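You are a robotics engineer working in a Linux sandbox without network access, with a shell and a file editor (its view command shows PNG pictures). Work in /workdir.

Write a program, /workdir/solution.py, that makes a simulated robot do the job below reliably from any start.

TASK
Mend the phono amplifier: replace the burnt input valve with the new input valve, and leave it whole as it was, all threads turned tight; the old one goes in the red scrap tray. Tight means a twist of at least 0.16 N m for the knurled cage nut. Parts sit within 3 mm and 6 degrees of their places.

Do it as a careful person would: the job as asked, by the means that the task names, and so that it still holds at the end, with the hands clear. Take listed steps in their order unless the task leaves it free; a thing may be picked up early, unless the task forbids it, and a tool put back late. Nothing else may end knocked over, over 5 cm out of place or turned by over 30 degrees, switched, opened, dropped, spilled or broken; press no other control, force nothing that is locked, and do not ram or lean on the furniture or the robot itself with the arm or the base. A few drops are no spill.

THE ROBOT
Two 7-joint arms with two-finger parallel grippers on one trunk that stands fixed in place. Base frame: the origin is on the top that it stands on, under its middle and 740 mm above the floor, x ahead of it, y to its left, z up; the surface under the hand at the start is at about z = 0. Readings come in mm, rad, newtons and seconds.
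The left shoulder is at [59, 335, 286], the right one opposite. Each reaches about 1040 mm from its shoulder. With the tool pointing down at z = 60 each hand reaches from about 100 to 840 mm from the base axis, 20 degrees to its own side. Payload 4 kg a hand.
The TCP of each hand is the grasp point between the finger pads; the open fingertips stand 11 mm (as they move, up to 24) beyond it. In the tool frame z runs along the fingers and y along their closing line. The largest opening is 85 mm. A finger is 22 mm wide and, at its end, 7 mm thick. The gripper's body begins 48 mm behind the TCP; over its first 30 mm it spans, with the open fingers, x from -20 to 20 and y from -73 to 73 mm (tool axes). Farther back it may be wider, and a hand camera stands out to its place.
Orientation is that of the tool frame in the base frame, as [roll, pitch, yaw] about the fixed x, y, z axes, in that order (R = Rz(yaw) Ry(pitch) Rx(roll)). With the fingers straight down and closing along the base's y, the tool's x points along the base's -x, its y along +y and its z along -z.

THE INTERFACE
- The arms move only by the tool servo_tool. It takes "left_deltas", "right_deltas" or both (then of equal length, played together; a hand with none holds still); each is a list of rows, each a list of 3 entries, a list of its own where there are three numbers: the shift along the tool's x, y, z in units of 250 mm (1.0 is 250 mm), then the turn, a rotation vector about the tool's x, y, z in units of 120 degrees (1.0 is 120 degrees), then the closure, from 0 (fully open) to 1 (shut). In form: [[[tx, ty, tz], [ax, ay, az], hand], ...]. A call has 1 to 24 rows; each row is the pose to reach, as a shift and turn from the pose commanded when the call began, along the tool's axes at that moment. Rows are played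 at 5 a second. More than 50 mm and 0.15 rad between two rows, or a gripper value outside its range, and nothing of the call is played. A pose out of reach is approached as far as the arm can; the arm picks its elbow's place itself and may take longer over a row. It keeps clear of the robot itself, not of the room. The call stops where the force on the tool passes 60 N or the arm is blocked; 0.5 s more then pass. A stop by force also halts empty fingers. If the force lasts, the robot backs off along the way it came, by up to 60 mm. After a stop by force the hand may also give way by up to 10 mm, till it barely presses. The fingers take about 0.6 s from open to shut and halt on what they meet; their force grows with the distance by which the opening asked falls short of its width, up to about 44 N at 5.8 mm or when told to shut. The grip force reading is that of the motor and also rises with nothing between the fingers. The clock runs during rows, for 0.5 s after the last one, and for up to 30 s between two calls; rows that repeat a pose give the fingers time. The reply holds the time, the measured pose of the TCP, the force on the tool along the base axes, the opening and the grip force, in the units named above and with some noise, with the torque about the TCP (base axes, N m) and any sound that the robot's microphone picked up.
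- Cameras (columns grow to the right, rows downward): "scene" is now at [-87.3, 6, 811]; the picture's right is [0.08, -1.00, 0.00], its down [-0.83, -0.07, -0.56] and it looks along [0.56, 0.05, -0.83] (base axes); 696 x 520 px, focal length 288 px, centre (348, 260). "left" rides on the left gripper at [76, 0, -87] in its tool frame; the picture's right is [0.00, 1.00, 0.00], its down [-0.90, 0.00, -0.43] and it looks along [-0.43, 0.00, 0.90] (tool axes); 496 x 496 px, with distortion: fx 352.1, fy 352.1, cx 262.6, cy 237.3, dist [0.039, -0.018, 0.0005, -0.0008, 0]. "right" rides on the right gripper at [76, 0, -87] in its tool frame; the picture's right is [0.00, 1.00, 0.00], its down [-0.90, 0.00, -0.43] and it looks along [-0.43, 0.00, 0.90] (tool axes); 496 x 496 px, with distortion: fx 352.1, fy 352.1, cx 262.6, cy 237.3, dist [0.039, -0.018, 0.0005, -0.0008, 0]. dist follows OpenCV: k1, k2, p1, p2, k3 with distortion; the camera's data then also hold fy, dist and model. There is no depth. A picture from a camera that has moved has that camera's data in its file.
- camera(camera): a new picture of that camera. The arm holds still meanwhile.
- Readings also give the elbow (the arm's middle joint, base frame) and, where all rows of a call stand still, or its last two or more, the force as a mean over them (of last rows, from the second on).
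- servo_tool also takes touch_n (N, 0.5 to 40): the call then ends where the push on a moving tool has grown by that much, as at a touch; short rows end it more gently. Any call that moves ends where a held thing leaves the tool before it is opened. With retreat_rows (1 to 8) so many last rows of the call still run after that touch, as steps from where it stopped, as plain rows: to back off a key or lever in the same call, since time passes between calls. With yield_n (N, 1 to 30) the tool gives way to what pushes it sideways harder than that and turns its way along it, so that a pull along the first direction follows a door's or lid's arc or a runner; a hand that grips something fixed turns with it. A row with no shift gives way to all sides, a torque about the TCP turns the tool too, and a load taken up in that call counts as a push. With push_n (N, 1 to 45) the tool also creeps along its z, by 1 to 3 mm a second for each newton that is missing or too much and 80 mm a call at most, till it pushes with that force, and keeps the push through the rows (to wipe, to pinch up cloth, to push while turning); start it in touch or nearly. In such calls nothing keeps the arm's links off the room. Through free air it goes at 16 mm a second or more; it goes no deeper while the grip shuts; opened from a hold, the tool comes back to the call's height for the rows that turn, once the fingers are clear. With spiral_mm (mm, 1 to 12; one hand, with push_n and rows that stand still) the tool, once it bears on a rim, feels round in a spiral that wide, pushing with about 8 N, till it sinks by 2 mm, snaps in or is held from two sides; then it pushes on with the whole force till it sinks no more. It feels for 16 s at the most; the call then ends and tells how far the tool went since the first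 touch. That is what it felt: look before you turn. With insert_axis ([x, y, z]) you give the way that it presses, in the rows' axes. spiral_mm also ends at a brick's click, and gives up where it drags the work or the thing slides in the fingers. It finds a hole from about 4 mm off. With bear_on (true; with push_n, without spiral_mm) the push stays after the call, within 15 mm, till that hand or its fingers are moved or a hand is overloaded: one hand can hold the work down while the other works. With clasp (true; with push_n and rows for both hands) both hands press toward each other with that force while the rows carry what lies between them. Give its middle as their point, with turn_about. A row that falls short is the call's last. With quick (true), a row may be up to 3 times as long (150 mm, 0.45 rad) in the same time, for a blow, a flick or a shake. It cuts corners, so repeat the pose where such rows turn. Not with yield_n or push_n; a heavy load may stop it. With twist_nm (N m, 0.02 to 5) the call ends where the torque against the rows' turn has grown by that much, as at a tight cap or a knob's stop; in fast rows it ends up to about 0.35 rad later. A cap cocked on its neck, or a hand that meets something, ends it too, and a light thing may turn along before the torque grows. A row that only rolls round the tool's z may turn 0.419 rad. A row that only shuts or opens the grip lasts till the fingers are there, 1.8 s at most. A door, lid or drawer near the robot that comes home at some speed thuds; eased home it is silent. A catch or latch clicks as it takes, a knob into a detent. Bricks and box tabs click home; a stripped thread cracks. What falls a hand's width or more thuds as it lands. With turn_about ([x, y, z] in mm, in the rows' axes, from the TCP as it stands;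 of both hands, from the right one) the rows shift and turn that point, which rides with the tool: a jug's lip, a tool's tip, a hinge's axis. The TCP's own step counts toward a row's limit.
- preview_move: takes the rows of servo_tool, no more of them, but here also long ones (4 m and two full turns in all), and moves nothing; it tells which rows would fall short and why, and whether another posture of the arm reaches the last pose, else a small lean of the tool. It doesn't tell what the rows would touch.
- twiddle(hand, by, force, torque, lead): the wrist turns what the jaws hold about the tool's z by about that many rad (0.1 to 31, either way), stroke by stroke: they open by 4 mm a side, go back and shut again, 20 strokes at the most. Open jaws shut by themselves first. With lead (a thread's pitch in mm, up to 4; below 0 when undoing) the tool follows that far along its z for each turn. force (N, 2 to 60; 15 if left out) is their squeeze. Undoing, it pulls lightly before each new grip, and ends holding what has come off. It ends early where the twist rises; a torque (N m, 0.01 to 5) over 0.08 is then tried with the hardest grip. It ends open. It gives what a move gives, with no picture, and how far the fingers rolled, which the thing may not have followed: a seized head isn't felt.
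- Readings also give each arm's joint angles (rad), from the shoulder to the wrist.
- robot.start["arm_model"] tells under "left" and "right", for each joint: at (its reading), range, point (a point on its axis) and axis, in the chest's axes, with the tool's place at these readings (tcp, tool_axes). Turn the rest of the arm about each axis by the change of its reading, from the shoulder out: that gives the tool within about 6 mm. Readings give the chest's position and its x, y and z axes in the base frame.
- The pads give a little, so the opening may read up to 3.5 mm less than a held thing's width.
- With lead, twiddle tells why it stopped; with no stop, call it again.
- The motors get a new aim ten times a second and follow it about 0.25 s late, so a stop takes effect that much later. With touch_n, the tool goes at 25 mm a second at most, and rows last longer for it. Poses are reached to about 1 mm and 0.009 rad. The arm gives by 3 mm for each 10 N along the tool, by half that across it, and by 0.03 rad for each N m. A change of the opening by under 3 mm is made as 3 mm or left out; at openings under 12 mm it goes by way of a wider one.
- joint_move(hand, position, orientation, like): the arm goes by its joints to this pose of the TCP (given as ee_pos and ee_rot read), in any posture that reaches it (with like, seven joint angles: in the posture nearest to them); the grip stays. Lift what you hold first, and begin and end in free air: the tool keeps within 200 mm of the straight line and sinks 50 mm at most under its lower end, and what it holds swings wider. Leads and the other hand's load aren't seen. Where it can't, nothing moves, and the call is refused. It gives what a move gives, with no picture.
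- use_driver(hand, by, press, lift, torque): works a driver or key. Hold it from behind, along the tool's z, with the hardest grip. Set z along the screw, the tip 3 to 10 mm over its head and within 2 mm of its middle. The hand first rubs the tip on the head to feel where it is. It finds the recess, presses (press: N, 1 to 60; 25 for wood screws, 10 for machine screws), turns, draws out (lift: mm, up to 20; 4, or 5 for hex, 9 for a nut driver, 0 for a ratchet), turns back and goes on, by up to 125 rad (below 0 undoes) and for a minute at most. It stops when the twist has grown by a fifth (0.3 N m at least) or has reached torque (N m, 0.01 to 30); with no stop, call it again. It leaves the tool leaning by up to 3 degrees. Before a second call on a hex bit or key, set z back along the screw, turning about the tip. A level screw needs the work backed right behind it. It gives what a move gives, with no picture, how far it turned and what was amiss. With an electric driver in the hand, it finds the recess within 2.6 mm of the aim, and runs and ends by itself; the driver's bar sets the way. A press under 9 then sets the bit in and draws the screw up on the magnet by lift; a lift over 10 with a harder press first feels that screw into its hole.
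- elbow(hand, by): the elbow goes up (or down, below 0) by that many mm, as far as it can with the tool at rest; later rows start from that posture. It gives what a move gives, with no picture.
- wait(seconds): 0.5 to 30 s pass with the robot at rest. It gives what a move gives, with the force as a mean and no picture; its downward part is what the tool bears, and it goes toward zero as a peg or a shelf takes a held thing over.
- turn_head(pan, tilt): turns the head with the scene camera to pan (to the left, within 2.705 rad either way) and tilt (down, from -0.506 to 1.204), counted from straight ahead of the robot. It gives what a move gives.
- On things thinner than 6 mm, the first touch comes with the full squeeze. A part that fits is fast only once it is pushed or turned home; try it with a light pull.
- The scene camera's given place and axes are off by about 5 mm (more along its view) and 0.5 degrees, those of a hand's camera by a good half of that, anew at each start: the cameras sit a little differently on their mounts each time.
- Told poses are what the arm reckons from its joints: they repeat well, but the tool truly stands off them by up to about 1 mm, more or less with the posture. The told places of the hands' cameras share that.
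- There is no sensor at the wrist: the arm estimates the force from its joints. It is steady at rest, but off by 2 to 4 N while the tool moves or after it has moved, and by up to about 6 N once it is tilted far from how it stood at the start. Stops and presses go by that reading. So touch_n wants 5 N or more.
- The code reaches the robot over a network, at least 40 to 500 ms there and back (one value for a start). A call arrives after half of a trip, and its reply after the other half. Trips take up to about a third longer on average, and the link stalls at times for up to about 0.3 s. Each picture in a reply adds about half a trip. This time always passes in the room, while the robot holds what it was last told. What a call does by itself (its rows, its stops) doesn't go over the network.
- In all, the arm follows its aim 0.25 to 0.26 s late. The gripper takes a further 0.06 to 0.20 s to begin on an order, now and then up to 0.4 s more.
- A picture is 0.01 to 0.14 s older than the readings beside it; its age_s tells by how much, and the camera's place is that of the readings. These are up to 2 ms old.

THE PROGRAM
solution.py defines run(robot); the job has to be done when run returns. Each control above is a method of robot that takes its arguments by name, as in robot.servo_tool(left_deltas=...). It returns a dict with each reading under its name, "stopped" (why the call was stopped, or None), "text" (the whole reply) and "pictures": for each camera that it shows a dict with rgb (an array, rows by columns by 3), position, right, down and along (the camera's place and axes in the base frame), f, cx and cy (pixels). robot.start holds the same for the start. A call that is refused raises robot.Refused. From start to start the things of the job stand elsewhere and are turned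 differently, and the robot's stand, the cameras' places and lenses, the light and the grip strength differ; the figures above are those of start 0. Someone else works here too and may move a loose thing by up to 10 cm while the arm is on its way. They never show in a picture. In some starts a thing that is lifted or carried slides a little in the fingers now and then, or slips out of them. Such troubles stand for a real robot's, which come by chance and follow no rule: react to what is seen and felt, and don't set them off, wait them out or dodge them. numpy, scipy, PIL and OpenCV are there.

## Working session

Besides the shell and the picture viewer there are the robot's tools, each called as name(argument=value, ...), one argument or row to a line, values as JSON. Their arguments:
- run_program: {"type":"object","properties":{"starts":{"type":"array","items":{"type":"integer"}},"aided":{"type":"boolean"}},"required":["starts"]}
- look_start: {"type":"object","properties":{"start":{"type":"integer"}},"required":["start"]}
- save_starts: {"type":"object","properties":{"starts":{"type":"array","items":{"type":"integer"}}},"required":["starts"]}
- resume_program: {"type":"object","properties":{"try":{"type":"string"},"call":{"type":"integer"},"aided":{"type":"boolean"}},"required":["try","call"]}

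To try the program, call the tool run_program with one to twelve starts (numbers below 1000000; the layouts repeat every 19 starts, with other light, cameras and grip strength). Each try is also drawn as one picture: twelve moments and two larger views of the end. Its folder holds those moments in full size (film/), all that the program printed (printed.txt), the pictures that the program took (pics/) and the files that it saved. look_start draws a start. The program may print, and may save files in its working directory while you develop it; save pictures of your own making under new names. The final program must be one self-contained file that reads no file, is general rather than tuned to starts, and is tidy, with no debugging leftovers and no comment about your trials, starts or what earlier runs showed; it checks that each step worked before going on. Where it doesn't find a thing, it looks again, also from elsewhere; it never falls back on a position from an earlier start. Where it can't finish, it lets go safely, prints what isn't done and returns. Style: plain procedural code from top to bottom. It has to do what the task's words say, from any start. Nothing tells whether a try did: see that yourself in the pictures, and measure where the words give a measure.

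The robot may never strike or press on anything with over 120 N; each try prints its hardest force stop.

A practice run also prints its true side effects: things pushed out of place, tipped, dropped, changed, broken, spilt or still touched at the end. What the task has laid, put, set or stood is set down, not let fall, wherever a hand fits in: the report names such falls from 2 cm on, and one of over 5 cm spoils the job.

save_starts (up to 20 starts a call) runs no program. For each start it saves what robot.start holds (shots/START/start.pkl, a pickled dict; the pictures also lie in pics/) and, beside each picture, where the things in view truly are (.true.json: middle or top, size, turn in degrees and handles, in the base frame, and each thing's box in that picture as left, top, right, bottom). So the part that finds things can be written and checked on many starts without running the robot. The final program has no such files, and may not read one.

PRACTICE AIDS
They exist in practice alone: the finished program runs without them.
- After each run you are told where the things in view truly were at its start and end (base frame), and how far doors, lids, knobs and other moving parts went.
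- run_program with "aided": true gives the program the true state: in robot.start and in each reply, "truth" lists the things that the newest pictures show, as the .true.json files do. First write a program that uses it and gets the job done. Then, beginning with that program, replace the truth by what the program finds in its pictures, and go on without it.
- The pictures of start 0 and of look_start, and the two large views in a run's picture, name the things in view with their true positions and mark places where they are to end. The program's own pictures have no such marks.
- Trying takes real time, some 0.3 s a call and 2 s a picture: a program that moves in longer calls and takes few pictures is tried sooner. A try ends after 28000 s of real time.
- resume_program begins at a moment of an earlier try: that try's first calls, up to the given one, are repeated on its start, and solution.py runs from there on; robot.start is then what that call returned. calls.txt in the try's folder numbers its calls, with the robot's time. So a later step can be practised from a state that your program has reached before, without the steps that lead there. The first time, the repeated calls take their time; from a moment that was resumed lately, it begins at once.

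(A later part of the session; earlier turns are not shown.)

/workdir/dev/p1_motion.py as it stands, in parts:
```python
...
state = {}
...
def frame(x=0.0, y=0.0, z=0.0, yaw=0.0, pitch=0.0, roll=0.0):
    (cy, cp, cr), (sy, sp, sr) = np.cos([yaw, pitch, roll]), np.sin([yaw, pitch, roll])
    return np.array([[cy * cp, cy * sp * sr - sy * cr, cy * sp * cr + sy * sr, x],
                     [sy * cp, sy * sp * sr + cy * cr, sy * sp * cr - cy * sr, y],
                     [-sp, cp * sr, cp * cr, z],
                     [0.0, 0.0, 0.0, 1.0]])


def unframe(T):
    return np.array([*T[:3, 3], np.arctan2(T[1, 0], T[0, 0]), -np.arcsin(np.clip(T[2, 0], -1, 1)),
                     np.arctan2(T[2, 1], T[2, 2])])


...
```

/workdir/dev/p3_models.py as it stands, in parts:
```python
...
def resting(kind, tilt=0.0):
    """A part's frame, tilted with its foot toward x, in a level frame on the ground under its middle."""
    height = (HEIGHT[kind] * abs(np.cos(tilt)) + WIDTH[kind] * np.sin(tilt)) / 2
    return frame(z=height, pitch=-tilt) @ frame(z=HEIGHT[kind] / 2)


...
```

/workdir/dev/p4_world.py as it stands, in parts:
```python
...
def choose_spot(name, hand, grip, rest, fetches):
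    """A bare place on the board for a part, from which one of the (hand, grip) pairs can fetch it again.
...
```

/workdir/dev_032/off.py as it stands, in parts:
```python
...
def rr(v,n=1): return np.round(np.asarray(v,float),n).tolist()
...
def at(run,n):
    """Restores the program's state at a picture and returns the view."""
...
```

```bash
cd /workdir/dev; cat p1_motion.py; cat p3_models.py
```

```text
"""Replaces the burnt input valve of a phono amplifier.

The two cage nuts, the cage, the retainer bar and the shield come off and are put down on the work board. The burnt
valve goes into the scrap tray, the new one into its socket, and the parts go back on in reverse order. Every place is
measured in the cameras' pictures. Lengths are in mm and angles in rad; a pose is a 4 x 4 matrix in the base frame.
"""
import cv2
import numpy as np
from scipy import ndimage
from scipy.spatial.transform import Rotation

HANDS = ("left", "right")
SHOULDER = {"left": np.array([59.0, 335.0, 286.0]), "right": np.array([59.0, -335.0, 286.0])}
UPPER_ARM, FOREARM, WRIST_TO_TCP = 421.0, 314.0, 309.0
FULL_WIDTH = 85.3
FLIP = np.diag([-1.0, 1.0, -1.0, 1.0])
EYE = np.eye(4)
state = {}


class Trouble(Exception):
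    """A step went wrong in a way that a fresh look and another attempt may mend."""


# Poses and moves

def frame(x=0.0, y=0.0, z=0.0, yaw=0.0, pitch=0.0, roll=0.0):
    (cy, cp, cr), (sy, sp, sr) = np.cos([yaw, pitch, roll]), np.sin([yaw, pitch, roll])
    return np.array([[cy * cp, cy * sp * sr - sy * cr, cy * sp * cr + sy * sr, x],
                     [sy * cp, sy * sp * sr + cy * cr, sy * sp * cr - cy * sr, y],
                     [-sp, cp * sr, cp * cr, z],
                     [0.0, 0.0, 0.0, 1.0]])


def unframe(T):
    return np.array([*T[:3, 3], np.arctan2(T[1, 0], T[0, 0]), -np.arcsin(np.clip(T[2, 0], -1, 1)),
                     np.arctan2(T[2, 1], T[2, 2])])


def pose_at(place):
    """The tool pose for a place: x, y, z, the heading, and the lean from straight down about the base's x and y."""
    T = frame(*place[:4]) @ FLIP
    T[:3, :3] = cv2.Rodrigues(np.array([place[4], place[5], 0.0]))[0] @ T[:3, :3]
    return T


def place_of(T):
    lean = np.array([T[1, 2], -T[0, 2]]) / np.sinc(np.arccos(np.clip(-T[2, 2], -1, 1)) / np.pi)
    level = cv2.Rodrigues(np.array([*-lean, 0.0]))[0] @ T[:3, :3]
    return np.array([*T[:3, 3], np.arctan2(-level[1, 0], -level[0, 0]), *lean])


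def apply(T, points):
    return np.asarray(points, float) @ T[:3, :3].T + T[:3, 3]


def inverse(T):
    return np.linalg.inv(T)


def raised(T, height):
    return frame(z=height) @ T


def at_height(T, z):
    return raised(T, z - T[2, 3])


def wrap(angle):
    return (angle + np.pi) % (2 * np.pi) - np.pi


def gap(A, B):
    """Distance and angle between two poses."""
    cosine = (np.trace(A[:3, :3].T @ B[:3, :3]) - 1) / 2
    return np.linalg.norm(A[:3, 3] - B[:3, 3]), np.arccos(np.clip(cosine, -1, 1))


def call(control, **arguments):
    reply = getattr(state["robot"], control)(**arguments)
    note_readings(reply)
    return reply


def note_readings(reply):
    state["reading"].update(reply)
    state["snapped"] |= "heard: snap" in reply.get("text", "")
    for hand in HANDS:
        if f"{hand}_ee_pos" in reply:
            roll, pitch, yaw = reply[f"{hand}_ee_rot"]
            state["tool"][hand] = frame(*reply[f"{hand}_ee_pos"], yaw, pitch, roll)


def reading(hand, name):
    return state["reading"][f"{hand}_{name}"]


def tool(hand):
    return state["tool"][hand]


def wrist_reach(hand, T):
    return T[:3, 3] - WRIST_TO_TCP * T[:3, 2] - SHOULDER[hand]


def bearing_of(hand, T):
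    reach = wrist_reach(hand, T)
    return np.arctan2(reach[1], reach[0])


def posture(hand, T):
    """With the elbow on top: the shoulder-to-wrist distance, the wrist's bend down and aside, and the tool's roll."""
    along, reach, bearing = T[:3, 2], wrist_reach(hand, T), bearing_of(hand, T)
    span = np.linalg.norm(reach)
    bend = np.arccos(np.clip((span ** 2 + FOREARM ** 2 - UPPER_ARM ** 2) / (2 * span * FOREARM), -1, 1))
    slope = np.arcsin(reach[2] / span) - bend
    fore = np.array([np.cos(slope) * np.cos(bearing), np.cos(slope) * np.sin(bearing), np.sin(slope)])
    hinge = np.array([-np.sin(bearing), np.cos(bearing), 0.0])
    pivot = np.cross(fore, along)
    twist = np.arctan2(np.cross(hinge, pivot) @ fore, hinge @ pivot)
    down, aside = np.arccos(np.clip(fore @ along, -1, 1)) * np.array([np.cos(twist), np.sin(twist)])
    roll = np.arctan2(pivot @ T[:3, 0], -pivot @ T[:3, 1]) - twist + np.arctan2(aside, max(down, 0.25))
    return span, down, aside, wrap(roll)


def elbow_rise(hand, T):
    """The upper arm's angle over the level, with the elbow on top."""
    reach = wrist_reach(hand, T)
    span = np.linalg.norm(reach)
    return np.arcsin(reach[2] / span) + np.arccos(
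        np.clip((span ** 2 + UPPER_ARM ** 2 - FOREARM ** 2) / (2 * span * UPPER_ARM), -1, 1))


def ease(hand, T):
    """How far a pose is from the arm's limits and from the bench: below 0 out of reach, 1 comfortable."""
    span, down, aside, roll = posture(hand, T)
    shoulder, reach = SHOULDER[hand][:2], wrist_reach(hand, T)[:2]
    off_trunk = np.linalg.norm(shoulder + reach * np.clip(-shoulder @ reach / (reach @ reach), 0, 1))
    return min(1.0, (span - 265) / 60, (724 - span) / 70, (1.95 - np.hypot(down, aside)) / 0.3, (down + 0.9) / 0.3,
               (0.4 + max(down, 0) - abs(aside)) / 0.3, (2.6 - abs(roll)) / 0.8, (off_trunk - 130) / 60,
               (elbow_rise(hand, T) * np.cos(roll / 2) - 0.28) / 0.25)


def within_reach(hand, T, height):
    """The height nearest to the given one that the tool reaches straight over or under this pose."""
    reach = wrist_reach(hand, T)
    limits = T[2, 3] - reach[2] + np.sqrt(np.maximum(np.array([275.0, 718.0]) ** 2 - reach[:2] @ reach[:2], 0))
    return float(np.clip(height, *limits))


def wrist_roll(hand):
    """The last joint's angle, counted anticlockwise from above for a tool that points down."""
    model = state["robot"].start["arm_model"][hand]
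    return -np.sign(np.dot(model["axis"][6], model["tool_axes"][2])) * reading(hand, "joint angles")[6]


def tip_reach(width):
    """How far the fingertips stand beyond the TCP at an opening."""
    return float(np.interp(width, [0, 20, 30, 40, 54, 60, 85], [24.3, 24.2, 23.5, 22.4, 20.2, 18.9, 11.0]))


def play(hand, steps, widths=None, **options):
    """Plays poses given in the tool's present frame, with the opening asked for each."""
    widths = widths or [state["asked"][hand]] * len(steps)
    rows = [[(D[:3, 3] / 250).tolist(), (Rotation.from_matrix(D[:3, :3]).as_rotvec() / np.radians(120)).tolist(),
             float(np.clip(1 - width / FULL_WIDTH, 0, 1))] for D, width in zip(steps, widths)]
    state["asked"][hand] = widths[-1]
    return call("servo_tool", **{f"{hand}_deltas": rows}, **options)


def set_jaws(hand, width):
    play(hand, [EYE], [width])
    return reading(hand, "width")


def between(a, b, stride):
    """Evenly spaced places from a to b that are short enough for rows."""
    count = int(max(np.linalg.norm((b - a)[:3]) / stride, (abs(b[3] - a[3]) + np.linalg.norm((b - a)[4:])) / 0.13)) + 1
    return [a + (b - a) * (i + 1) / count for i in range(count)]


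def ends_of(hand, goal):
    """The tool's place and the goal's, with the turn taken the way round that the wrist allows."""
    here = tool(hand)
    a, b = place_of(here), place_of(goal)
    expected = posture(hand, goal)[3] - wrist_roll(hand) + wrap(bearing_of(hand, goal) - bearing_of(hand, here))
    if gap(here, goal)[0] < 150 and gap(here, goal)[1] < 0.3:
        expected = 0.0
    b[3] = a[3] + expected + wrap(b[3] - a[3] - expected)
    return a, b


def follow(hand, places, **options):
    """Plays a list of places in as many calls as it takes; the reply is that of the last call."""
    for first in range(0, len(places), 24):
        poses = [pose_at(place) for place in places[first:first + 24]]
        reply = play(hand, [inverse(tool(hand)) @ pose for pose in poses], **options)
        distance, angle = gap(tool(hand), poses[-1])
        if reply["stopped"] or distance > 8 or angle > 0.02:
            break
    return reply


def move(hand, goal, stride=40.0, **options):
    return follow(hand, between(*ends_of(hand, goal), stride), **options)


def shift(hand, vector, stride=40.0, **options):
    return move(hand, frame(*vector) @ tool(hand), stride, **options)


def swing(hand, goal):
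    """Goes to a nearby pose in free air by the joints, which brings the elbow back on top."""
    if ease(hand, goal) < -0.3:
        return move(hand, goal)
    side, place = 1 if hand == "left" else -1, unframe(goal)
    span, down, _, roll = posture(hand, goal)
    bend = np.arccos(np.clip((span ** 2 - UPPER_ARM ** 2 - FOREARM ** 2) / (2 * UPPER_ARM * FOREARM), -1, 1))
    angles = [-side * bearing_of(hand, goal), np.pi / 2 - elbow_rise(hand, goal), 0, bend, 0, down, -side * roll]
    try:
        return call("joint_move", hand=hand, position=place[:3].tolist(), orientation=place[:2:-1].tolist(),
                    like=[float(angle) for angle in angles])
    except state["robot"].Refused:
        return move(hand, goal)


# The parts: their sizes, seats, outlines and grips

CAMERA_MOUNT = frame(76.4, 0.0, -87.0, np.pi / 2, 0.0, -0.4444)
BOARD_TOP, BOARD_HALF, TRAY_FLOOR, CHASSIS_TOP = 11.0, (360.0, 160.0), 15.0, 52.0
# A nut's thread: its pitch in mm, its length and one stroke of the wrist in rad, and the twists on it in N m.
PITCH, THREAD, STROKE, TIGHT, LAST_NIP = 0.8, 38.8, 3.8, 0.24, 0.34

# A part's frame lies in the middle of its top face; the amplifier's lies under its middle valve, at z = 0.
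SEATS = {"first nut": frame(-88, 0, 140.4), "second nut": frame(88, 0, 140.4), "cage": frame(0, 0, 128.0),
         "bar": frame(0, 0, 125.6), "shield": frame(-50, 0, 116.8), "burnt valve": frame(-50, 0, 107.0),
         "new valve": frame(-50, 0, 107.0)}
HEIGHT = {"nut": 12.2, "cage": 69.0, "bar": 12.6, "shield": 64.0, "valve": 52.0}
WIDTH = {"nut": 23.2, "cage": 54.0, "bar": 26.0, "shield": 29.7, "valve": 20.5}
GRIP_HEIGHT = {"nut": 14.0, "cage": 7.0, "bar": 13.0, "shield": -3.0, "valve": -3.0}
LYING, UPSIDE_DOWN = np.pi / 2, np.pi
NUTS, COVERS = ["first nut", "second nut"], ["cage", "bar", "shield"]
ROUND, SLENDER = ("nut", "shield", "valve"), ("shield", "valve")
# Heights over the seat: those from which a part and its seat are looked at, and the greatest at which it may bear.
APPROACH = {"nut": (40, 16), "cage": (90, 20), "bar": (45, 20), "shield": (70,), "valve": (55,)}
FIRST_TOUCH = {"nut": 7.5, "cage": 0.7, "bar": 0.7, "shield": 3.5, "valve": 10.0}
# The tilts at which a part may be let go on the board; a nut settles on its foot or on its rim from them.
TILTS = {"nut": (0, 0.7, 1.72, UPSIDE_DOWN), "cage": (0,), "bar": (0,), "shield": (0, LYING), "valve": (0, LYING)}

SHAPES = {
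    "nut": [box(EYE, (-12, 12), (-12, 12), (-12, 0))],
    "cage": [box(EYE, (-100, 100), (-27, 27), (-3, 0)), box(EYE, (-80, 80), (-27, 27), (-69, 0))],
    "bar": [box(EYE, (-98, 98), (-11, 11), (-4, 0)), box(EYE, (-30, 30), (-13, 13), (-12.6, 0))],
    "shield": [box(EYE, (-15, 15), (-15, 15), (-64, 0))],
    "valve": [box(EYE, (-10, 10), (-10, 10), (-52, 0))],
    "block": [box(EYE, (-16, 16), (-16, 16), (11, 20))],
    "tray": [box(EYE, (-65, 65), (-45, 45), (11, 15))]
    + [box(EYE, (-65, 65), (41 * s, 45 * s), (11, 39)) for s in (-1, 1)]
    + [box(EYE, (61 * s, 65 * s), (-45, 45), (11, 39)) for s in (-1, 1)],
    "amp": [box(EYE, (-105, 105), (-47, 103), (11, 52)), box(EYE, (55, 88), (-60, -47), (20, 44)),
            box(EYE, (-11, 61), (-11, 11), (52, 118))]
    + [box(frame(70 * s, 76, yaw=i * np.pi / 4), (-22, 22), (-9, 9), (52, 93)) for s in (-1, 1) for i in range(4)]
    + [box(frame(88 * s), (-6, 6), (-6, 6), (52, 122)) for s in (-1, 1)]
    + [box(frame(88 * s), (-2.5, 2.5), (-2.5, 2.5), (122, 137)) for s in (-1, 1)],
}
# In the board's frame: the ground, sunk by a fingertip's leeway, and the room that is left to the things around it.
SURROUNDINGS = [box(EYE, (-360, 360), (-160, 160), (-40, 3)), box(EYE, (-900, 900), (-900, 900), (-40, -8)),
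                box(frame(0, 170, roll=-0.3), (-900, 900), (0, 120), (0, 290)),
                box(EYE, (-900, 900), (255, 900), (0, 275))] + [
    box(frame(yaw=turn) @ frame(385, pitch=0.6), (0, 200), (-170, 170), (0, 160)) for turn in (0, np.pi)]
TRUNK = [box(EYE, (-60, 60), (-60, 60), (0, 900))] + [
    box(frame(*SHOULDER[hand]), (-90, 90), (-90, 90), (-286, 60)) for hand in HANDS]
CAMERA_AND_WRIST = [box(EYE, (38, 102), (-28, 28), (-130, -72)), box(EYE, (30, 88), (-48, 48), (-168, -138)),
                    box(EYE, (-56, -36), (-20, 20), (-104, -63)), box(EYE, (-58, 58), (-58, 58), (-370, -160))]

# Patterns to search for: layers of (height, colour, patches), each patch a weight with its x and y ranges.
PATTERNS = {
    "board": [(BOARD_TOP, "warm", border(1, (-360, 360), (-160, 160), 0, 14)
               + border(-1, (-346, 346), (-146, 146), 0, 14))],
    "tray": [(34, "red", [(1, (-65, 65), (-45, 45))] + border(-1, (-65, 65), (-45, 45), 3, 12))],
    "block": [(18, "grey", border(1, (-9, 9), (-9, 9), 0, 6) + border(-0.7, (-16, 16), (-16, 16), 2, 4)
               + [(-0.3, (-4, 4), (-4, 4))])],
    "amp": [(52, "green", [(1, (-105, 105), (-47, 103))] + border(-1, (-105, 105), (-47, 103), 2, 15)),
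            (92, "grey", [(0.25, (-86, -54), (60, 92)), (0.25, (54, 86), (60, 92)), (-0.5, (-35, 35), (60, 92))])],
}
LYING_VALVES = {
    "new valve": ("grey", mirrored([(0.7, (-11, 11), (-5, 5)), (0.45, (-24, -15), (-4, 4)), (0.15, (17, 25), (-4, 4)),
                                    (-0.35, (-33, -27), (-7, 7)), (-0.25, (12.5, 15), (-8, 8)),
                                    (-0.15, (-15, -12.5), (-8, 8)), (-0.55, (-24, 26), (10, 15))])),
    "burnt valve": ("dark", mirrored([(1, (-10, 17), (-9, 9)), (-0.6, (-22, -12), (-6, 6)),
                                      (-0.3, (-10, 17), (11, 15)), (-0.1, (19, 24), (-8, 8))])),
}


def kind_of(name):
    return name.split()[-1]


def outline(name, eye):
    """The edges by which a thing is measured, in its own frame, as an eye in that frame sees them."""
    kind = kind_of(name)
    if kind == "amp":
        edges = [rounded(rectangle((-104.5, 104.5), (-46.4, 102.6), 51.7), eye, 0.0)]
        edges += [rounded(circle(x, 75.8, 92.6, 21.55), eye, 2.0) for x in (-69.8, 69.8)]
    elif kind == "socket":
        edges = [circle(-50, 0, 61.5, radius, 1.0) for radius in (6.6, 11.8)]
    elif kind == "board":
        edges = [rectangle((-360, 360), (-160, 160), BOARD_TOP, 8.0)]
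    elif kind == "tray":
        edges = [rounded(rectangle((-64.5, 64.5), (-44.5, 44.5), 38.5), eye, 0.0)]
    elif kind == "cage":
        edges = [rectangle((-100, 100), (-27, 27), 0)] + [circle(x, 0, 0, 7.9) for x in (-50, 0, 50)]
    elif kind == "bar":
        edges = [segment((32 * s, y, 0), (98 * s, y, 0)) for s in (-1, 1) for y in (-11, 11)]
        edges += [segment((x, -11, 0), (x, 11, 0), 2.0) for x in (-97.9, 97.9)]
        edges += [circle(x, 0, 0, 6.3) for x in (-50, 0, 50)]
    elif kind == "nut":
        slope = (eye[2] + 5) / np.hypot(*eye[:2])
        rim, hole = (0, 0) if slope > 0 else (-9, -12.2)
        edges = [circle(0, 0, rim, 11.9, 1.5), circle(0, 0, hole, 2.6, 0.6)] * int(abs(slope) > 0.2)
        edges += [near_half(0, 11.9, eye), near_half(-9, 11.9, eye), near_half(-12, 7, eye),
                  flanks(0, 0, (-9, 0), 11.9, eye)] * int(abs(slope) < 0.7)
    elif kind == "shield":
        edges = [circle(0, 0, 0, 14.3, 1.2), circle(0, 0, 0, 6.8, 1.2), flanks(0, 0, (-62, -4), 14.8, eye, 6.0),
                 near_half(-64, 14.8, eye)]
    elif name == "burnt valve":
        edges = [dome(-10.2, 10.55, eye), circle(0, 0, 0, 1.7, 0.9), near_half(-15, 10.4, eye),
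                 near_half(-43.5, 10.1, eye), flanks(0, 0, (-43, -16), 10.2, eye, 4.0)]
    else:
        edges = [dome(-10.25, 10.2, eye), near_half(-14.8, 9.15, eye), flanks(0, 0, (-44, -12), 10.2, eye, 4.0)]
        if eye[2] > 0.6 * np.hypot(*eye[:2]):
            edges += [circle(0, 0, -3.7, 6.45, 1.5), near_half(-44.8, 10.15, eye)]
        else:
            edges += [near_half(-38.2, 9.15, eye)]
    return np.vstack(edges)


def top_pattern(kind, ground):
    """The pattern of a part that stands on that ground."""
    x, y, _ = SHAPES[kind][0][1]
    inset, sunk = 0.3 * x if kind in ROUND else 1.0, 5.0 * (kind in ("valve", "nut"))
    return [(ground + HEIGHT[kind] - sunk, "red" if kind == "bar" else "grey",
             [(1, (inset - x, x - inset), (inset - y, y - inset))] + border(-1, (-x, x), (-y, y), 2, 6))]


def lying_pattern(name, ground):
    """The pattern of a round part that lies on that ground."""
    x, y = HEIGHT[kind_of(name)] / 2, WIDTH[kind_of(name)] / 2
    rod = [(1, (3 - x, x - 3), (2 - y, y - 2))] + border(-1, (-x, x), (-y, y), 2, 5)
    if ground == TRAY_FLOOR:
        return [(ground + y, "red", [(-weight, *ranges) for weight, *ranges in rod])]
    return [(ground + y, *LYING_VALVES.get(name, ("grey", rod)))]


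def resting(kind, tilt=0.0):
    """A part's frame, tilted with its foot toward x, in a level frame on the ground under its middle."""
    height = (HEIGHT[kind] * abs(np.cos(tilt)) + WIDTH[kind] * np.sin(tilt)) / 2
    return frame(z=height, pitch=-tilt) @ frame(z=HEIGHT[kind] / 2)


def tilt_of(pose):
    return LYING * round(np.arccos(np.clip(pose[2, 2], -1, 1)) / LYING)


def top_grips(kind):
    """Tool poses, in the part's frame, that take an upright part from above."""
    headings = np.arange(24) * np.pi / 12 if kind in ROUND else (0, np.pi)
    return [frame(z=GRIP_HEIGHT[kind], yaw=heading) @ FLIP for heading in headings]


def side_grip(kind, heading, lean, tilt=LYING, offset=0.0):
    """The tool pose, in the part's frame, that takes a fallen part by its middle, the fingertips near the ground."""
    tips = frame(yaw=heading) @ frame(offset - 9 * np.sin(lean), 0, 2 + 11 * abs(np.sin(lean)), pitch=lean)
    return inverse(resting(kind, tilt)) @ tips @ frame(z=tip_reach(WIDTH[kind])) @ FLIP
```

```bash
cd /workdir/dev; grep -n "choose_spot\|> pick\|> set_down\|in hand\|choose_grip" ../runs/042_start83/log.txt | cut -c1-200; tail -32 ../runs/041_start83/calls.txt | cut -c1-160 | head -5; grep -n "" ../runs/041_start83/calls.txt | sed -n 112,124p | cut -c1-200; ls ../runs/041_start83/pics | head -70 | tr '\n' ' '
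```

```text
111: = choose_grip new valve None  
112: = choose_grip new valve (left,[15.9, 0.0, -26.0][-63.4, 90.0, 116.6])  
113: > pick new valve (left,[15.9, 0.0, -26.0][-63.4, 90.0, 116.6])
133:    in hand [26.5, 0.2, -16.0][-0.2, -89.8, -179.8] q0.55 n1
134: = choose_spot new valve left None  
135: = choose_spot new valve left [426.7, 92.5, 21.2][133.7, -90.0, -90.0] cpu2.5 
136: > set_down [426.7, 92.5, 21.2][133.7, -90.0, -90.0]
142:    in hand [27.0, 0.1, -16.8][0.1, -89.7, 179.9] q0.63 n1
155: = choose_grip new valve (right,[16.5, 0.0, -15.1][180.0, -44.2, 0.0]^)  
156: > pick new valve (right,[16.5, 0.0, -15.1][180.0, -44.2, 0.0]^)
187:    in hand [23.7, 0.0, -0.8][-180.0, -44.2, -0.0] q0.69 n1
188: = choose_grip cage (right,[0.0, 0.0, 7.0][180.0, -0.0, 0.0]^)  
189: = choose_spot cage right [440.8, 28.5, 80.0][-1.3, -0.0, -0.0]  
190: = choose_grip bar (right,[0.0, 0.0, 13.0][180.0, -0.0, 0.0]^)  
191: = choose_spot bar right [455.1, 158.3, 23.6][43.7, 0.0, -0.0]  
192: = choose_grip shield (right,[0.0, 0.0, -3.0][180.0, -0.0, 0.0]^)  
193: = choose_spot shield right [513.4, -76.4, 75.0][-16.3, -0.0, -0.0] cpu1.1 
194: = choose_spot new valve right [300.8, 30.3, 63.0][13.7, -0.0, -0.0] cpu2.0 
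195: > set_down [300.8, 30.3, 63.0][13.7, -0.0, -0.0]
204:    in hand [23.1, -0.0, -0.8][-180.0, -44.2, -0.1] q0.63 n1
216: > pick first nut (right,[0.0, 0.0, 14.0][112.9, -0.0, 0.0]^)
246:    in hand [0.4, -0.1, -13.9][-112.9, -0.0, -0.0] q0.77 n1
247: = choose_spot first nut right [489.0, 93.9, 23.2][163.7, 0.0, 0.0] cpu2.7 
248: > set_down [489.0, 93.9, 23.2][163.7, 0.0, 0.0]
255:    in hand [-0.0, -0.1, -13.5][-112.9, 0.0, 0.0] q0.98 n1
267: > pick second nut (right,[0.0, 0.0, 14.0][97.2, -0.0, 0.0]^)
297:    in hand [-1.3, -0.1, -13.9][-97.2, 0.0, 0.1] q0.98 n1
298: = choose_spot second nut right [556.7, -35.0, 23.2][163.7, 0.0, 0.0] cpu2.1 
299: > set_down [556.7, -35.0, 23.2][163.7, 0.0, 0.0]
308:    in hand [-1.3, -0.0, -13.9][-97.2, 0.0, 0.1] q0.90 n1
320: = choose_grip cage (right,[0.0, 0.0, 7.0][180.0, -0.0, 0.0]^)  
321: > pick cage (right,[0.0, 0.0, 7.0][180.0, -0.0, 0.0]^)
343:    in hand [0.4, -0.1, -6.4][179.8, 0.1, -0.0] q0.83 n1
344: = choose_spot cage right [440.8, 28.5, 80.0][-1.3, -0.0, -0.0]  
345: > set_down [440.8, 28.5, 80.0][-1.3, -0.0, -0.0]
352:    in hand [0.3, -0.1, -6.4][179.8, 0.2, -0.0] q0.86 n1
364: = choose_grip bar (right,[0.0, 0.0, 13.0][180.0, -0.0, 0.0]^)  
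365: > pick bar (right,[0.0, 0.0, 13.0][180.0, -0.0, 0.0]^)
386:    in hand [0.4, -0.1, -13.0][180.0, -0.0, -0.0] q0.90 n1
387: = choose_spot bar right [455.1, 158.3, 23.6][43.7, 0.0, -0.0] cpu1.1 
388: > set_down [455.1, 158.3, 23.6][43.7, 0.0, -0.0]
396:    in hand [0.4, -0.1, -13.2][180.0, 0.0, -0.0] q0.88 n1
408: = choose_grip shield (right,[0.0, 0.0, -3.0][165.0, -0.0, 0.0]^)  
409: > pick shield (right,[0.0, 0.0, -3.0][165.0, -0.0, 0.0]^)
430:    in hand [0.1, -0.1, 2.4][-165.0, 0.4, 0.1] q0.82 n1
431: = choose_spot shield right [508.6, -100.3, 75.0][73.7, 0.0, -0.0] cpu1.2 
432: > set_down [508.6, -100.3, 75.0][73.7, 0.0, -0.0]
439:    in hand [0.3, -0.1, 2.2][-165.0, 0.5, 0.1] q0.78 n1
297 601.8 s camera
298 603.2 s servo_tool
299 604.6 s joint_move
300 605.9 s joint_move
301 607.2 s servo_tool
112:112 192.7 s joint_move
113:113 194.1 s joint_move
114:114 195.9 s joint_move
115:115 197.5 s joint_move
116:116 199.9 s servo_tool
117:117 200.0 s camera
118:118 203.2 s servo_tool
119:119 203.3 s camera
120:120 204.8 s servo_tool
121:121 206.7 s servo_tool
122:122 206.8 s camera
123:123 212.1 s servo_tool
124:124 215.6 s joint_move
000_left.json 000_left.png 000_right.json 000_right.png 000_scene.json 000_scene.png 018_scene.json 018_scene.png 025_right.json 025_right.png 030_right.json 030_right.png 035_right.json 035_right.png 039_right.json 039_right.png 044_right.json 044_right.png 059_left.json 059_left.png 064_left.json 064_left.png 069_left.json 069_left.png 073_left.json 073_left.png 078_left.json 078_left.png 083_left.json 083_left.png 087_left.json 087_left.png 092_left.json 092_left.png 096_left.json 096_left.png 101_left.json 101_left.png 106_left.json 106_left.png 109_left.json 109_left.png 112_left.json 112_left.png 115_left.json 115_left.png 120_left.json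 120_left.png 125_left.json 125_left.png 142_right.json 142_right.png 144_right.json 144_right.png 147_right.json 147_right.png 155_right.json 155_right.png 161_right.json 161_right.png 166_right.json 166_right.png 185_right.json 185_right.png 190_right.json 190_right.png 196_right.json 196_right.png 201_right.json 201_right.png 
```

```bash
cd /workdir/dev; cat p2_vision.py
```

```text
# Shapes and pictures

def box(T, x, y, z):
    """A block with these ranges along the axes of T: its middle's pose and its half sizes."""
    ranges = np.array([x, y, z], float)
    return T @ frame(*ranges.mean(axis=1)), np.abs(ranges[:, 1] - ranges[:, 0]) / 2


def placed(T, boxes):
    return [(T @ pose, half) for pose, half in boxes]


def gripper_boxes(width):
    """The gripper's shape in the tool frame: its body and the two jointed fingers."""
    tip = tip_reach(width)
    crank = np.arccos((width / 2 - 5.0) / 57.1) - 0.983
    elbow = np.array([30.6 + 31.8 * np.cos(crank), -83 + 31.8 * np.sin(crank)])
    knuckle = np.array([width / 2 + 25.6, tip - 51])
    boxes = [box(EYE, (-20, 20), (-40, 40), (-80, -48)), box(EYE, (-38, 38), (-45, 45), (-160, -78))]
    for side in (EYE, frame(yaw=np.pi)):
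        boxes.append(box(side, (-11, 11), (width / 2, width / 2 + 7), (tip - 38, tip)))
        for a, b, thick, wide in (((width / 2 + 4, tip - 8), (width / 2 + 10, tip - 40), 4, 8),
                                  ((width / 2 + 8, tip - 38), knuckle, 8, 14), (knuckle, elbow, 7, 14),
                                  ((width / 2 + 8, tip - 42), (12.7, -77), 8, 20), (elbow, (30, -83), 8, 14)):
            dy, dz = np.subtract(b, a)
            link = side @ frame(0, *a, roll=np.arctan2(dz, dy))
            boxes.append(box(link, (-wide, wide), (-thick, np.hypot(dy, dz) + thick), (-thick, thick)))
    return boxes


def skin(boxes):
    """Points along all the edges of some boxes."""
    points = []
    for pose, half in boxes:
        ticks = [np.linspace(-1, 1, int(h / max(4.0, half.min() / 2)) + 2) for h in half]
        grid = np.array(np.meshgrid(*ticks)).reshape(3, -1).T
        points.append(apply(pose, grid[(np.abs(grid) == 1).sum(axis=1) >= 2] * half))
    return np.vstack(points)


def clearance(points, boxes):
    """The least distance from the points to the boxes; below 0 inside one."""
    poses, halves = np.array([b[0] for b in boxes]), np.array([b[1] for b in boxes])
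    outside = np.abs((points - poses[:, None, :3, 3]) @ poses[:, :3, :3]) - halves[:, None]
    return float((np.linalg.norm(np.maximum(outside, 0), axis=2) + np.minimum(outside.max(axis=2), 0)).min())


def hidden(points, eye, boxes, margin=0.0):
    """Which points lie behind or inside one of the boxes, seen from the eye."""
    covered = np.zeros(len(points), bool)
    for pose, half in boxes:
        start = apply(inverse(pose), eye)
        rays = apply(inverse(pose), points) - start + 1e-9
        near, far = (-half - margin - start) / rays, (half + margin - start) / rays
        enter, leave = np.minimum(near, far).max(axis=1), np.maximum(near, far).min(axis=1)
        covered |= (enter < leave) & (enter < 1) & (leave > 0)
    return covered


def make_view(camera, picture, width):
    told = np.eye(4)
    told[:3, :3] = Rotation.from_matrix(np.column_stack([picture[k] for k in ("right", "down", "along")])).as_matrix()
    told[:3, 3] = picture["position"]
    rgb = cv2.GaussianBlur(picture["rgb"].astype(np.float32) / 255, (0, 0), 0.7)
    red, green, blue = cv2.split(np.log(rgb + 0.03))
    return {"camera": camera, "told": told, "lab": cv2.cvtColor(rgb, cv2.COLOR_RGB2Lab),
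            "tint": cv2.merge([red - blue, red - green, green]),
            "focus": np.array([picture["f"], picture.get("fy", picture["f"])]),
            "centre": np.array([picture["cx"], picture["cy"]]), "dist": picture.get("dist", np.zeros(5)), "load": [],
            "fingers": placed(told @ inverse(CAMERA_MOUNT), gripper_boxes(width)) if camera in HANDS else []}


def camera_pose(view):
    return view["told"] @ state["mount"][view["camera"]]


def to_pixels(view, points):
    """Pixel places of points given in the camera's frame; far outside for those out of its field."""
    x, y = (points[:, :2] / np.maximum(points[:, 2:], 1e-3)).T
    r2 = np.minimum(x * x + y * y, 2.5)
    k1, k2, p1, p2, k3 = view["dist"]
    radial = 1 + r2 * (k1 + r2 * (k2 + r2 * k3))
    bent = np.column_stack([x * radial + 2 * p1 * x * y + p2 * (r2 + 2 * x * x),
                            y * radial + p1 * (r2 + 2 * y * y) + 2 * p2 * x * y])
    return np.clip(bent * view["focus"] + view["centre"], -3000, 3000)


def visible(view, points, boxes=(), lift=0.0):
    """Which points the picture shows; lift raises them toward the eye, off the faces that they lie on."""
    pose = camera_pose(view)
    eye, pixels = pose[:3, 3], to_pixels(view, apply(inverse(pose), points))
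    seen = np.all((pixels > 3) & (pixels < np.array(view["lab"].shape[1::-1]) - 4), axis=1)
    sight = eye - points[seen]
    lifted = points[seen] + lift * sight / np.linalg.norm(sight, axis=1, keepdims=True)
    seen[seen] = ~(hidden(points[seen], eye, view["fingers"], 0.5) | hidden(lifted, eye, [*boxes, *view["load"]], 1.5))
    return seen


def sample(image, pixels):
    return cv2.remap(image, pixels.astype(np.float32), None, cv2.INTER_LINEAR, borderMode=cv2.BORDER_REPLICATE)


def flatten(view, T, half, cell, boxes=()):
    """The picture's tint redrawn on the xy plane of T (columns along x, rows along y), and which cells it shows."""
    x, y = np.meshgrid(*[np.arange(-round(h / cell), round(h / cell) + 1) * cell for h in half])
    points = apply(T, np.column_stack([x.ravel(), y.ravel(), np.zeros(x.size)]))
    pixels = to_pixels(view, apply(inverse(camera_pose(view)), points))
    return sample(view["tint"], pixels.reshape(*x.shape, 2)), visible(view, points, boxes).reshape(x.shape)


def segment(a, b, spacing=3.0):
    """Edge samples, each a point and the edge's direction."""
    a, b = np.array(a, float), np.array(b, float)
    length = np.linalg.norm(b - a)
    count = max(2, int(length / spacing))
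    return np.hstack([a + np.outer((np.arange(count) + 0.5) / count, b - a), np.tile((b - a) / length, (count, 1))])


def rectangle(x, y, z, spacing=3.0):
    corners = [(x[0], y[0], z), (x[1], y[0], z), (x[1], y[1], z), (x[0], y[1], z)]
    return np.vstack([segment(corners[i - 1], corners[i], spacing) for i in range(4)])


def circle(x, y, z, radius, spacing=2.0):
    count = max(12, int(2 * np.pi * radius / spacing))
    angle = np.arange(count) * 2 * np.pi / count
    c, s, zero = np.cos(angle), np.sin(angle), np.zeros(count)
    return np.column_stack([x + radius * c, y + radius * s, z + zero, -s, c, zero])


def rounded(edges, eye, fillet):
    """The part of a top face's rounded border that stands out against what lies behind it."""
    outward, up = np.cross(edges[:, 3:], [0, 0, 1]), np.array([0, 0, 1])
    sight = np.column_stack([((eye - edges[:, :3]) * outward).sum(axis=1), eye[2] - edges[:, 2]])
    sight /= np.linalg.norm(sight, axis=1, keepdims=True)
    points = edges[:, :3] + fillet * ((sight[:, 1:] - 1) * outward - (sight[:, :1] + 1) * up)
    return np.hstack([points, edges[:, 3:]])[sight[:, 0] < -0.02]


def flanks(x, y, z, radius, eye, spacing=2.0):
    """The two outline edges of an upright cylinder."""
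    toward, distance = np.arctan2(eye[1] - y, eye[0] - x), np.hypot(eye[0] - x, eye[1] - y)
    if distance < 1.3 * radius:
        return np.zeros((0, 6))
    angles = toward + np.array([-1, 1]) * np.arccos(radius / distance)
    return np.vstack([segment((x + radius * np.cos(a), y + radius * np.sin(a), z[0]),
                              (x + radius * np.cos(a), y + radius * np.sin(a), z[1]), spacing) for a in angles])


def near_half(z, radius, eye):
    """The side of a ring round the z axis that faces the eye."""
    ring = circle(0, 0, z, radius, 1.5)
    return ring[ring[:, :2] @ eye[:2] > radius ** 2]


def dome(z, radius, eye):
    """The outline of a half ball that stands on the height z."""
    x, y, height = eye - [0, 0, z]
    distance = np.linalg.norm([x, y, height])
    facing = frame(0, 0, z, np.arctan2(y, x), np.arccos(height / distance))
    ring = circle(0, 0, radius ** 2 / distance, radius * np.sqrt(max(1 - (radius / distance) ** 2, 0)), 1.5)
    ring = np.hstack([apply(facing, ring[:, :3]), ring[:, 3:] @ facing[:3, :3].T])
    return ring[ring[:, 2] > z]


def edge_offsets(view, pixels, normals, reach):
    """How far along its normal each sample finds the clearest edge nearby, and how clear that is."""
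    steps = np.arange(-reach - 1.5, reach + 1.6, 0.5)
    line = pixels[:, None] + steps[:, None] * normals[:, None]
    along = (normals[:, ::-1] * [1, -1])[:, None]
    profile = sum(sample(view["lab"], line + k * along) for k in (-1, 0, 1)) / 3
    slope = np.linalg.norm((profile[:, 2:] - profile[:, :-2]) * [1, 1.5, 1.5], axis=2)
    before, here, after = slope[:, :-2], slope[:, 1:-1], slope[:, 2:]
    merit = np.sqrt(here) * ((here >= before) & (here > after)) * np.exp(-0.5 * (steps[2:-2] / reach) ** 2)
    index = np.arange(len(pixels)), merit.argmax(axis=1)
    shift = 0.25 * (before - after)[index] / np.minimum((before - 2 * here + after)[index], -1e-6)
    strength = here[index] * (merit[index] > 0)
    return steps[2:-2][index[1]] + np.clip(shift, -0.25, 0.25), strength ** 2 / (strength ** 2 + 2.0 ** 2)


def fit(items, spread, reaches=(6, 4, 3, 2, 1.5, 1.5)):
    """Finds the parameters that lay model edges on the pictures' edges.

    Each item is (view, edges, function from the parameters to the model's pose in the camera's frame).
    Returns the parameters and the share of the samples that found their edge."""
    values, spread = np.zeros(len(spread)), np.array(spread, float)
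    items = [item for item in items if len(item[1])]
    if not items:
        return values, 0.0
    for reach in reaches:
        rows, offsets, weights = [], [], []
        for view, edges, pose_of in items:
            pixels = to_pixels(view, apply(pose_of(values), edges[:, :3]))
            tangents = to_pixels(view, apply(pose_of(values), edges[:, :3] + 0.1 * edges[:, 3:])) - pixels
            normals = tangents[:, ::-1] * [1, -1] / (np.linalg.norm(tangents, axis=1, keepdims=True) + 1e-9)
            offset, weight = edge_offsets(view, pixels, normals, reach)
            rows.append(np.column_stack([
                ((to_pixels(view, apply(pose_of(values + step), edges[:, :3])) - pixels) * normals).sum(axis=1) * 1000
                for step in np.diag(spread / 1000)]))
            offsets.append(offset)
            weights.append(weight)
        slopes, offset, weight = np.vstack(rows), np.concatenate(offsets), np.concatenate(weights)
        step = np.zeros(len(spread))
        for _ in range(4):
            trust = weight / (1 + ((offset - slopes @ step) / (0.3 * reach)) ** 2)
            step = np.linalg.solve((slopes.T * trust) @ slopes + np.eye(len(spread)),
                                   (slopes.T * trust) @ offset - values / spread)
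        values = values + step * spread
    return values, float(np.mean(weight * (np.abs(offset - slopes @ step) < 1.0)))


def shade(view, tint, colour):
    """How much of a colour each cell shows, from 0 to 1, judged against the board's own tint."""
    warm, red, light = np.moveaxis(tint - state["board tint"][view["camera"]], -1, 0)
    grey = np.clip(-warm / 0.24, 0, 1)
    green = np.clip((-red - 0.12) / 0.1, 0, 1)
    return {"warm": np.clip(warm, -0.4, 0.4), "red": np.clip((red - 0.3) / 0.3, 0, 1), "green": green,
            "grey": grey * (1 - green), "dark": np.clip(-light / 1.3, -0.35, 1.85)}[colour]


def stencil(patches, yaw, cell):
    """A kernel that adds up the weighted means of patches (weight, x range, y range) turned by yaw."""
    radius = int(max(np.hypot(np.abs(x).max(), np.abs(y).max()) for _, x, y in patches) / cell) + 2
    gx, gy = np.meshgrid(*[np.arange(-radius, radius + 1, dtype=np.float32) * cell] * 2)
    u, v = gx * np.cos(yaw) + gy * np.sin(yaw), gy * np.cos(yaw) - gx * np.sin(yaw)
    kernel = np.zeros(gx.shape, np.float32)
    for weight, x, y in patches:
        inside = np.clip(np.minimum(u - x[0], x[1] - u) / cell + 0.5, 0, 1) * np.clip(
            np.minimum(v - y[0], y[1] - v) / cell + 0.5, 0, 1)
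        kernel += weight * inside / inside.sum()
    return kernel


def border(weight, x, y, gap_width, band):
    """Four patches round a rectangle."""
    a, b = gap_width, gap_width + band
    return [(weight / 4, (x[0] - b, x[0] - a), y), (weight / 4, (x[1] + a, x[1] + b), y),
            (weight / 4, x, (y[0] - b, y[0] - a)), (weight / 4, x, (y[1] + a, y[1] + b))]


def mirrored(patches):
    """Shares each patch's weight with its mirror image across the x axis."""
    return [(weight / 2, x, sorted(side * np.array(y))) for weight, x, y in patches for side in (-1, 1)]


def search(views, layers, region, half, cell, yaws, boxes=(), count=1):
    """The best places (score, pose) for a pattern of layers (height, colour, patches) in a level region."""
    maps = []
    for height, colour, _ in layers:
        total, seen = 0.0, 0.0
        for view in views:
            tint, shown = flatten(view, at_height(region, height), half, cell, boxes)
            total, seen = total + shade(view, tint, colour) * shown, seen + shown
        if colour == "dark":
            nearby = [ndimage.uniform_filter(1.0 * image, int(50 / cell)) for image in (total, seen)]
            total = np.where(seen, total, nearby[0] / (nearby[1] + 1e-3))
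        maps.append((total / np.maximum(seen, 1)).astype(np.float32))
    scores = np.array([sum(cv2.filter2D(image, -1, stencil(layer[2], yaw, cell), borderType=cv2.BORDER_CONSTANT)
                           for image, layer in zip(maps, layers)) for yaw in yaws])
    best, turn = scores.max(axis=0), scores.argmax(axis=0)
    peaks = np.argwhere(best == ndimage.maximum_filter(best, int(40 / cell)))
    peaks = peaks[np.argsort(-best[tuple(peaks.T)])[:count]]
    return [(float(best[i, j]), region @ frame((j - best.shape[1] // 2) * cell, (i - best.shape[0] // 2) * cell,
                                               yaw=yaws[turn[i, j]])) for i, j in peaks]
```

```bash
cd /workdir/dev; cat > /tmp/t.py <<'EOF'
import sys; sys.path[:0]=['/workdir/dev']
from off import *
import copy
st=sorted(int(s[-8:-4]) for s in glob.glob('/workdir/runs/042_start83/st*.pkl'))
n=[k for k in st if k<=int(sys.argv[1])][-1]; print(st[-25:],n)
rng=np.random.default_rng(0)
for i in range(12):
    at('042_start83',n)
    if i==0: print(state['held'] and state['held']['name'],list(state['spots']),state['hands'],{k:rr(v[:3,3]) for k,v in state['poses'].items()})
    state['poses']['second nut']=frame(589,-41,23.2)
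    if i:
        for k in ('first nut','second nut','new valve'): state['poses'][k]=frame(*rng.normal(0,1,2))@state['poses'][k]
        state['held']['grip']=frame(*rng.normal(0,.5,2))@state['held']['grip']
    g=state['held']['grip']
    p=choose_spot('cage',state['hand'],g,resting('cage'),[(state['hand'],g)])
    print(i,None if p is None else rr(unframe(p)[:4],2))
EOF
grep -n "camera" ../runs/042_start83/log.txt | sed -n 40,52p; sed -n 336,346p ../runs/042_start83/log.txt | cut -c1-150
```

```text
370:   #217 camera right
385:   #221 camera right
395:   #227 camera right
404: #232 camera right
416:   #238 camera right
429:   #242 camera right
438:   #247 camera right
447: #252 camera right
    = match_seated cage [358.0, -137.5, 128.4][1.3, 0.0, -0.0]  
   #200 t506 servo r 4 {'touch_n': 9} [358.3, -138.0, 134.6][-178.5, 0.1, 0.1] F [-0.3, -1.2, 2.9] Tz 0.17 w 70.4 g 0.1 q [-0.0, 0.0, -0.6] el69 
   #201 t508 servo r 1  [358.2, -138.0, 134.6][-178.5, 0.1, 0.1] F [-1.0, -0.3, 2.9] Tz 0.18 w 54.0 g 45.9 q [-0.0, 0.0, -0.6] el69 
  < grasp [0.3, -0.0, 6.2][180.0, -0.0, 0.0]^
  #202 t511 servo r 10  [358.2, -137.7, 169.8][-178.5, 0.2, 0.1] F [-0.4, -2.6, 0.5] Tz 0.04 w 54.0 g 45.7 q [-0.0, 0.0, -0.6] el73 
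  > check_load
   #203 camera right
    in hand [0.4, -0.1, -6.4][179.8, 0.1, -0.0] q0.83 n1
 = choose_spot cage right [440.8, 28.5, 80.0][-1.3, -0.0, -0.0]  
 > set_down [440.8, 28.5, 80.0][-1.3, -0.0, -0.0]
  #204 t513 servo r 3  [357.5, -137.8, 250.3][-178.5, 0.1, 0.1] F [-0.5, -0.3, 0.9] Tz -0.01 w 54.0 g 45.9 q [-0.0, 0.0, -0.6] el80 
```

```bash
cd /workdir/dev; python /tmp/t.py 203
```

```text
[117, 119, 122, 129, 134, 139, 153, 158, 163, 168, 182, 189, 194, 199, 203, 208, 213, 217, 221, 227, 232, 238, 242, 247, 252] 203
cage ['bar', 'shield', 'new valve', 'first nut', 'second nut'] ['right', 'left'] {'tray': [593.8, 156.8, 0.0], 'amp': [358.4, -137.5, 0.0], 'bar': [358.4, -137.5, 125.6], 'burnt valve': [308.5, -138.6, 107.0], 'shield': [308.5, -138.6, 116.8], '0 block': [655.2, 49.4, 0.0], '1 block': [611.8, 8.0, 0.0], '2 block': [323.3, -267.6, 0.0], '3 block': [365.6, -227.2, 0.0], 'new valve': [303.5, 30.3, 62.8], 'first nut': [489.3, 94.0, 23.2], 'second nut': [556.1, -35.7, 23.1]}
0 [440.8, 28.54, 80.0, -0.02]
1 [440.8, 28.54, 80.0, -0.02]
2 [440.8, 28.54, 80.0, -0.02]
3 [440.8, 28.54, 80.0, -0.02]
4 [440.8, 28.54, 80.0, -0.02]
5 [440.8, 28.54, 80.0, -0.02]
6 [440.8, 28.54, 80.0, -0.02]
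7 [440.8, 28.54, 80.0, -0.02]
8 [440.8, 28.54, 80.0, -0.02]
9 [440.8, 28.54, 80.0, -0.02]
10 [440.8, 28.54, 80.0, -0.02]
11 [440.8, 28.54, 80.0, -0.02]
```

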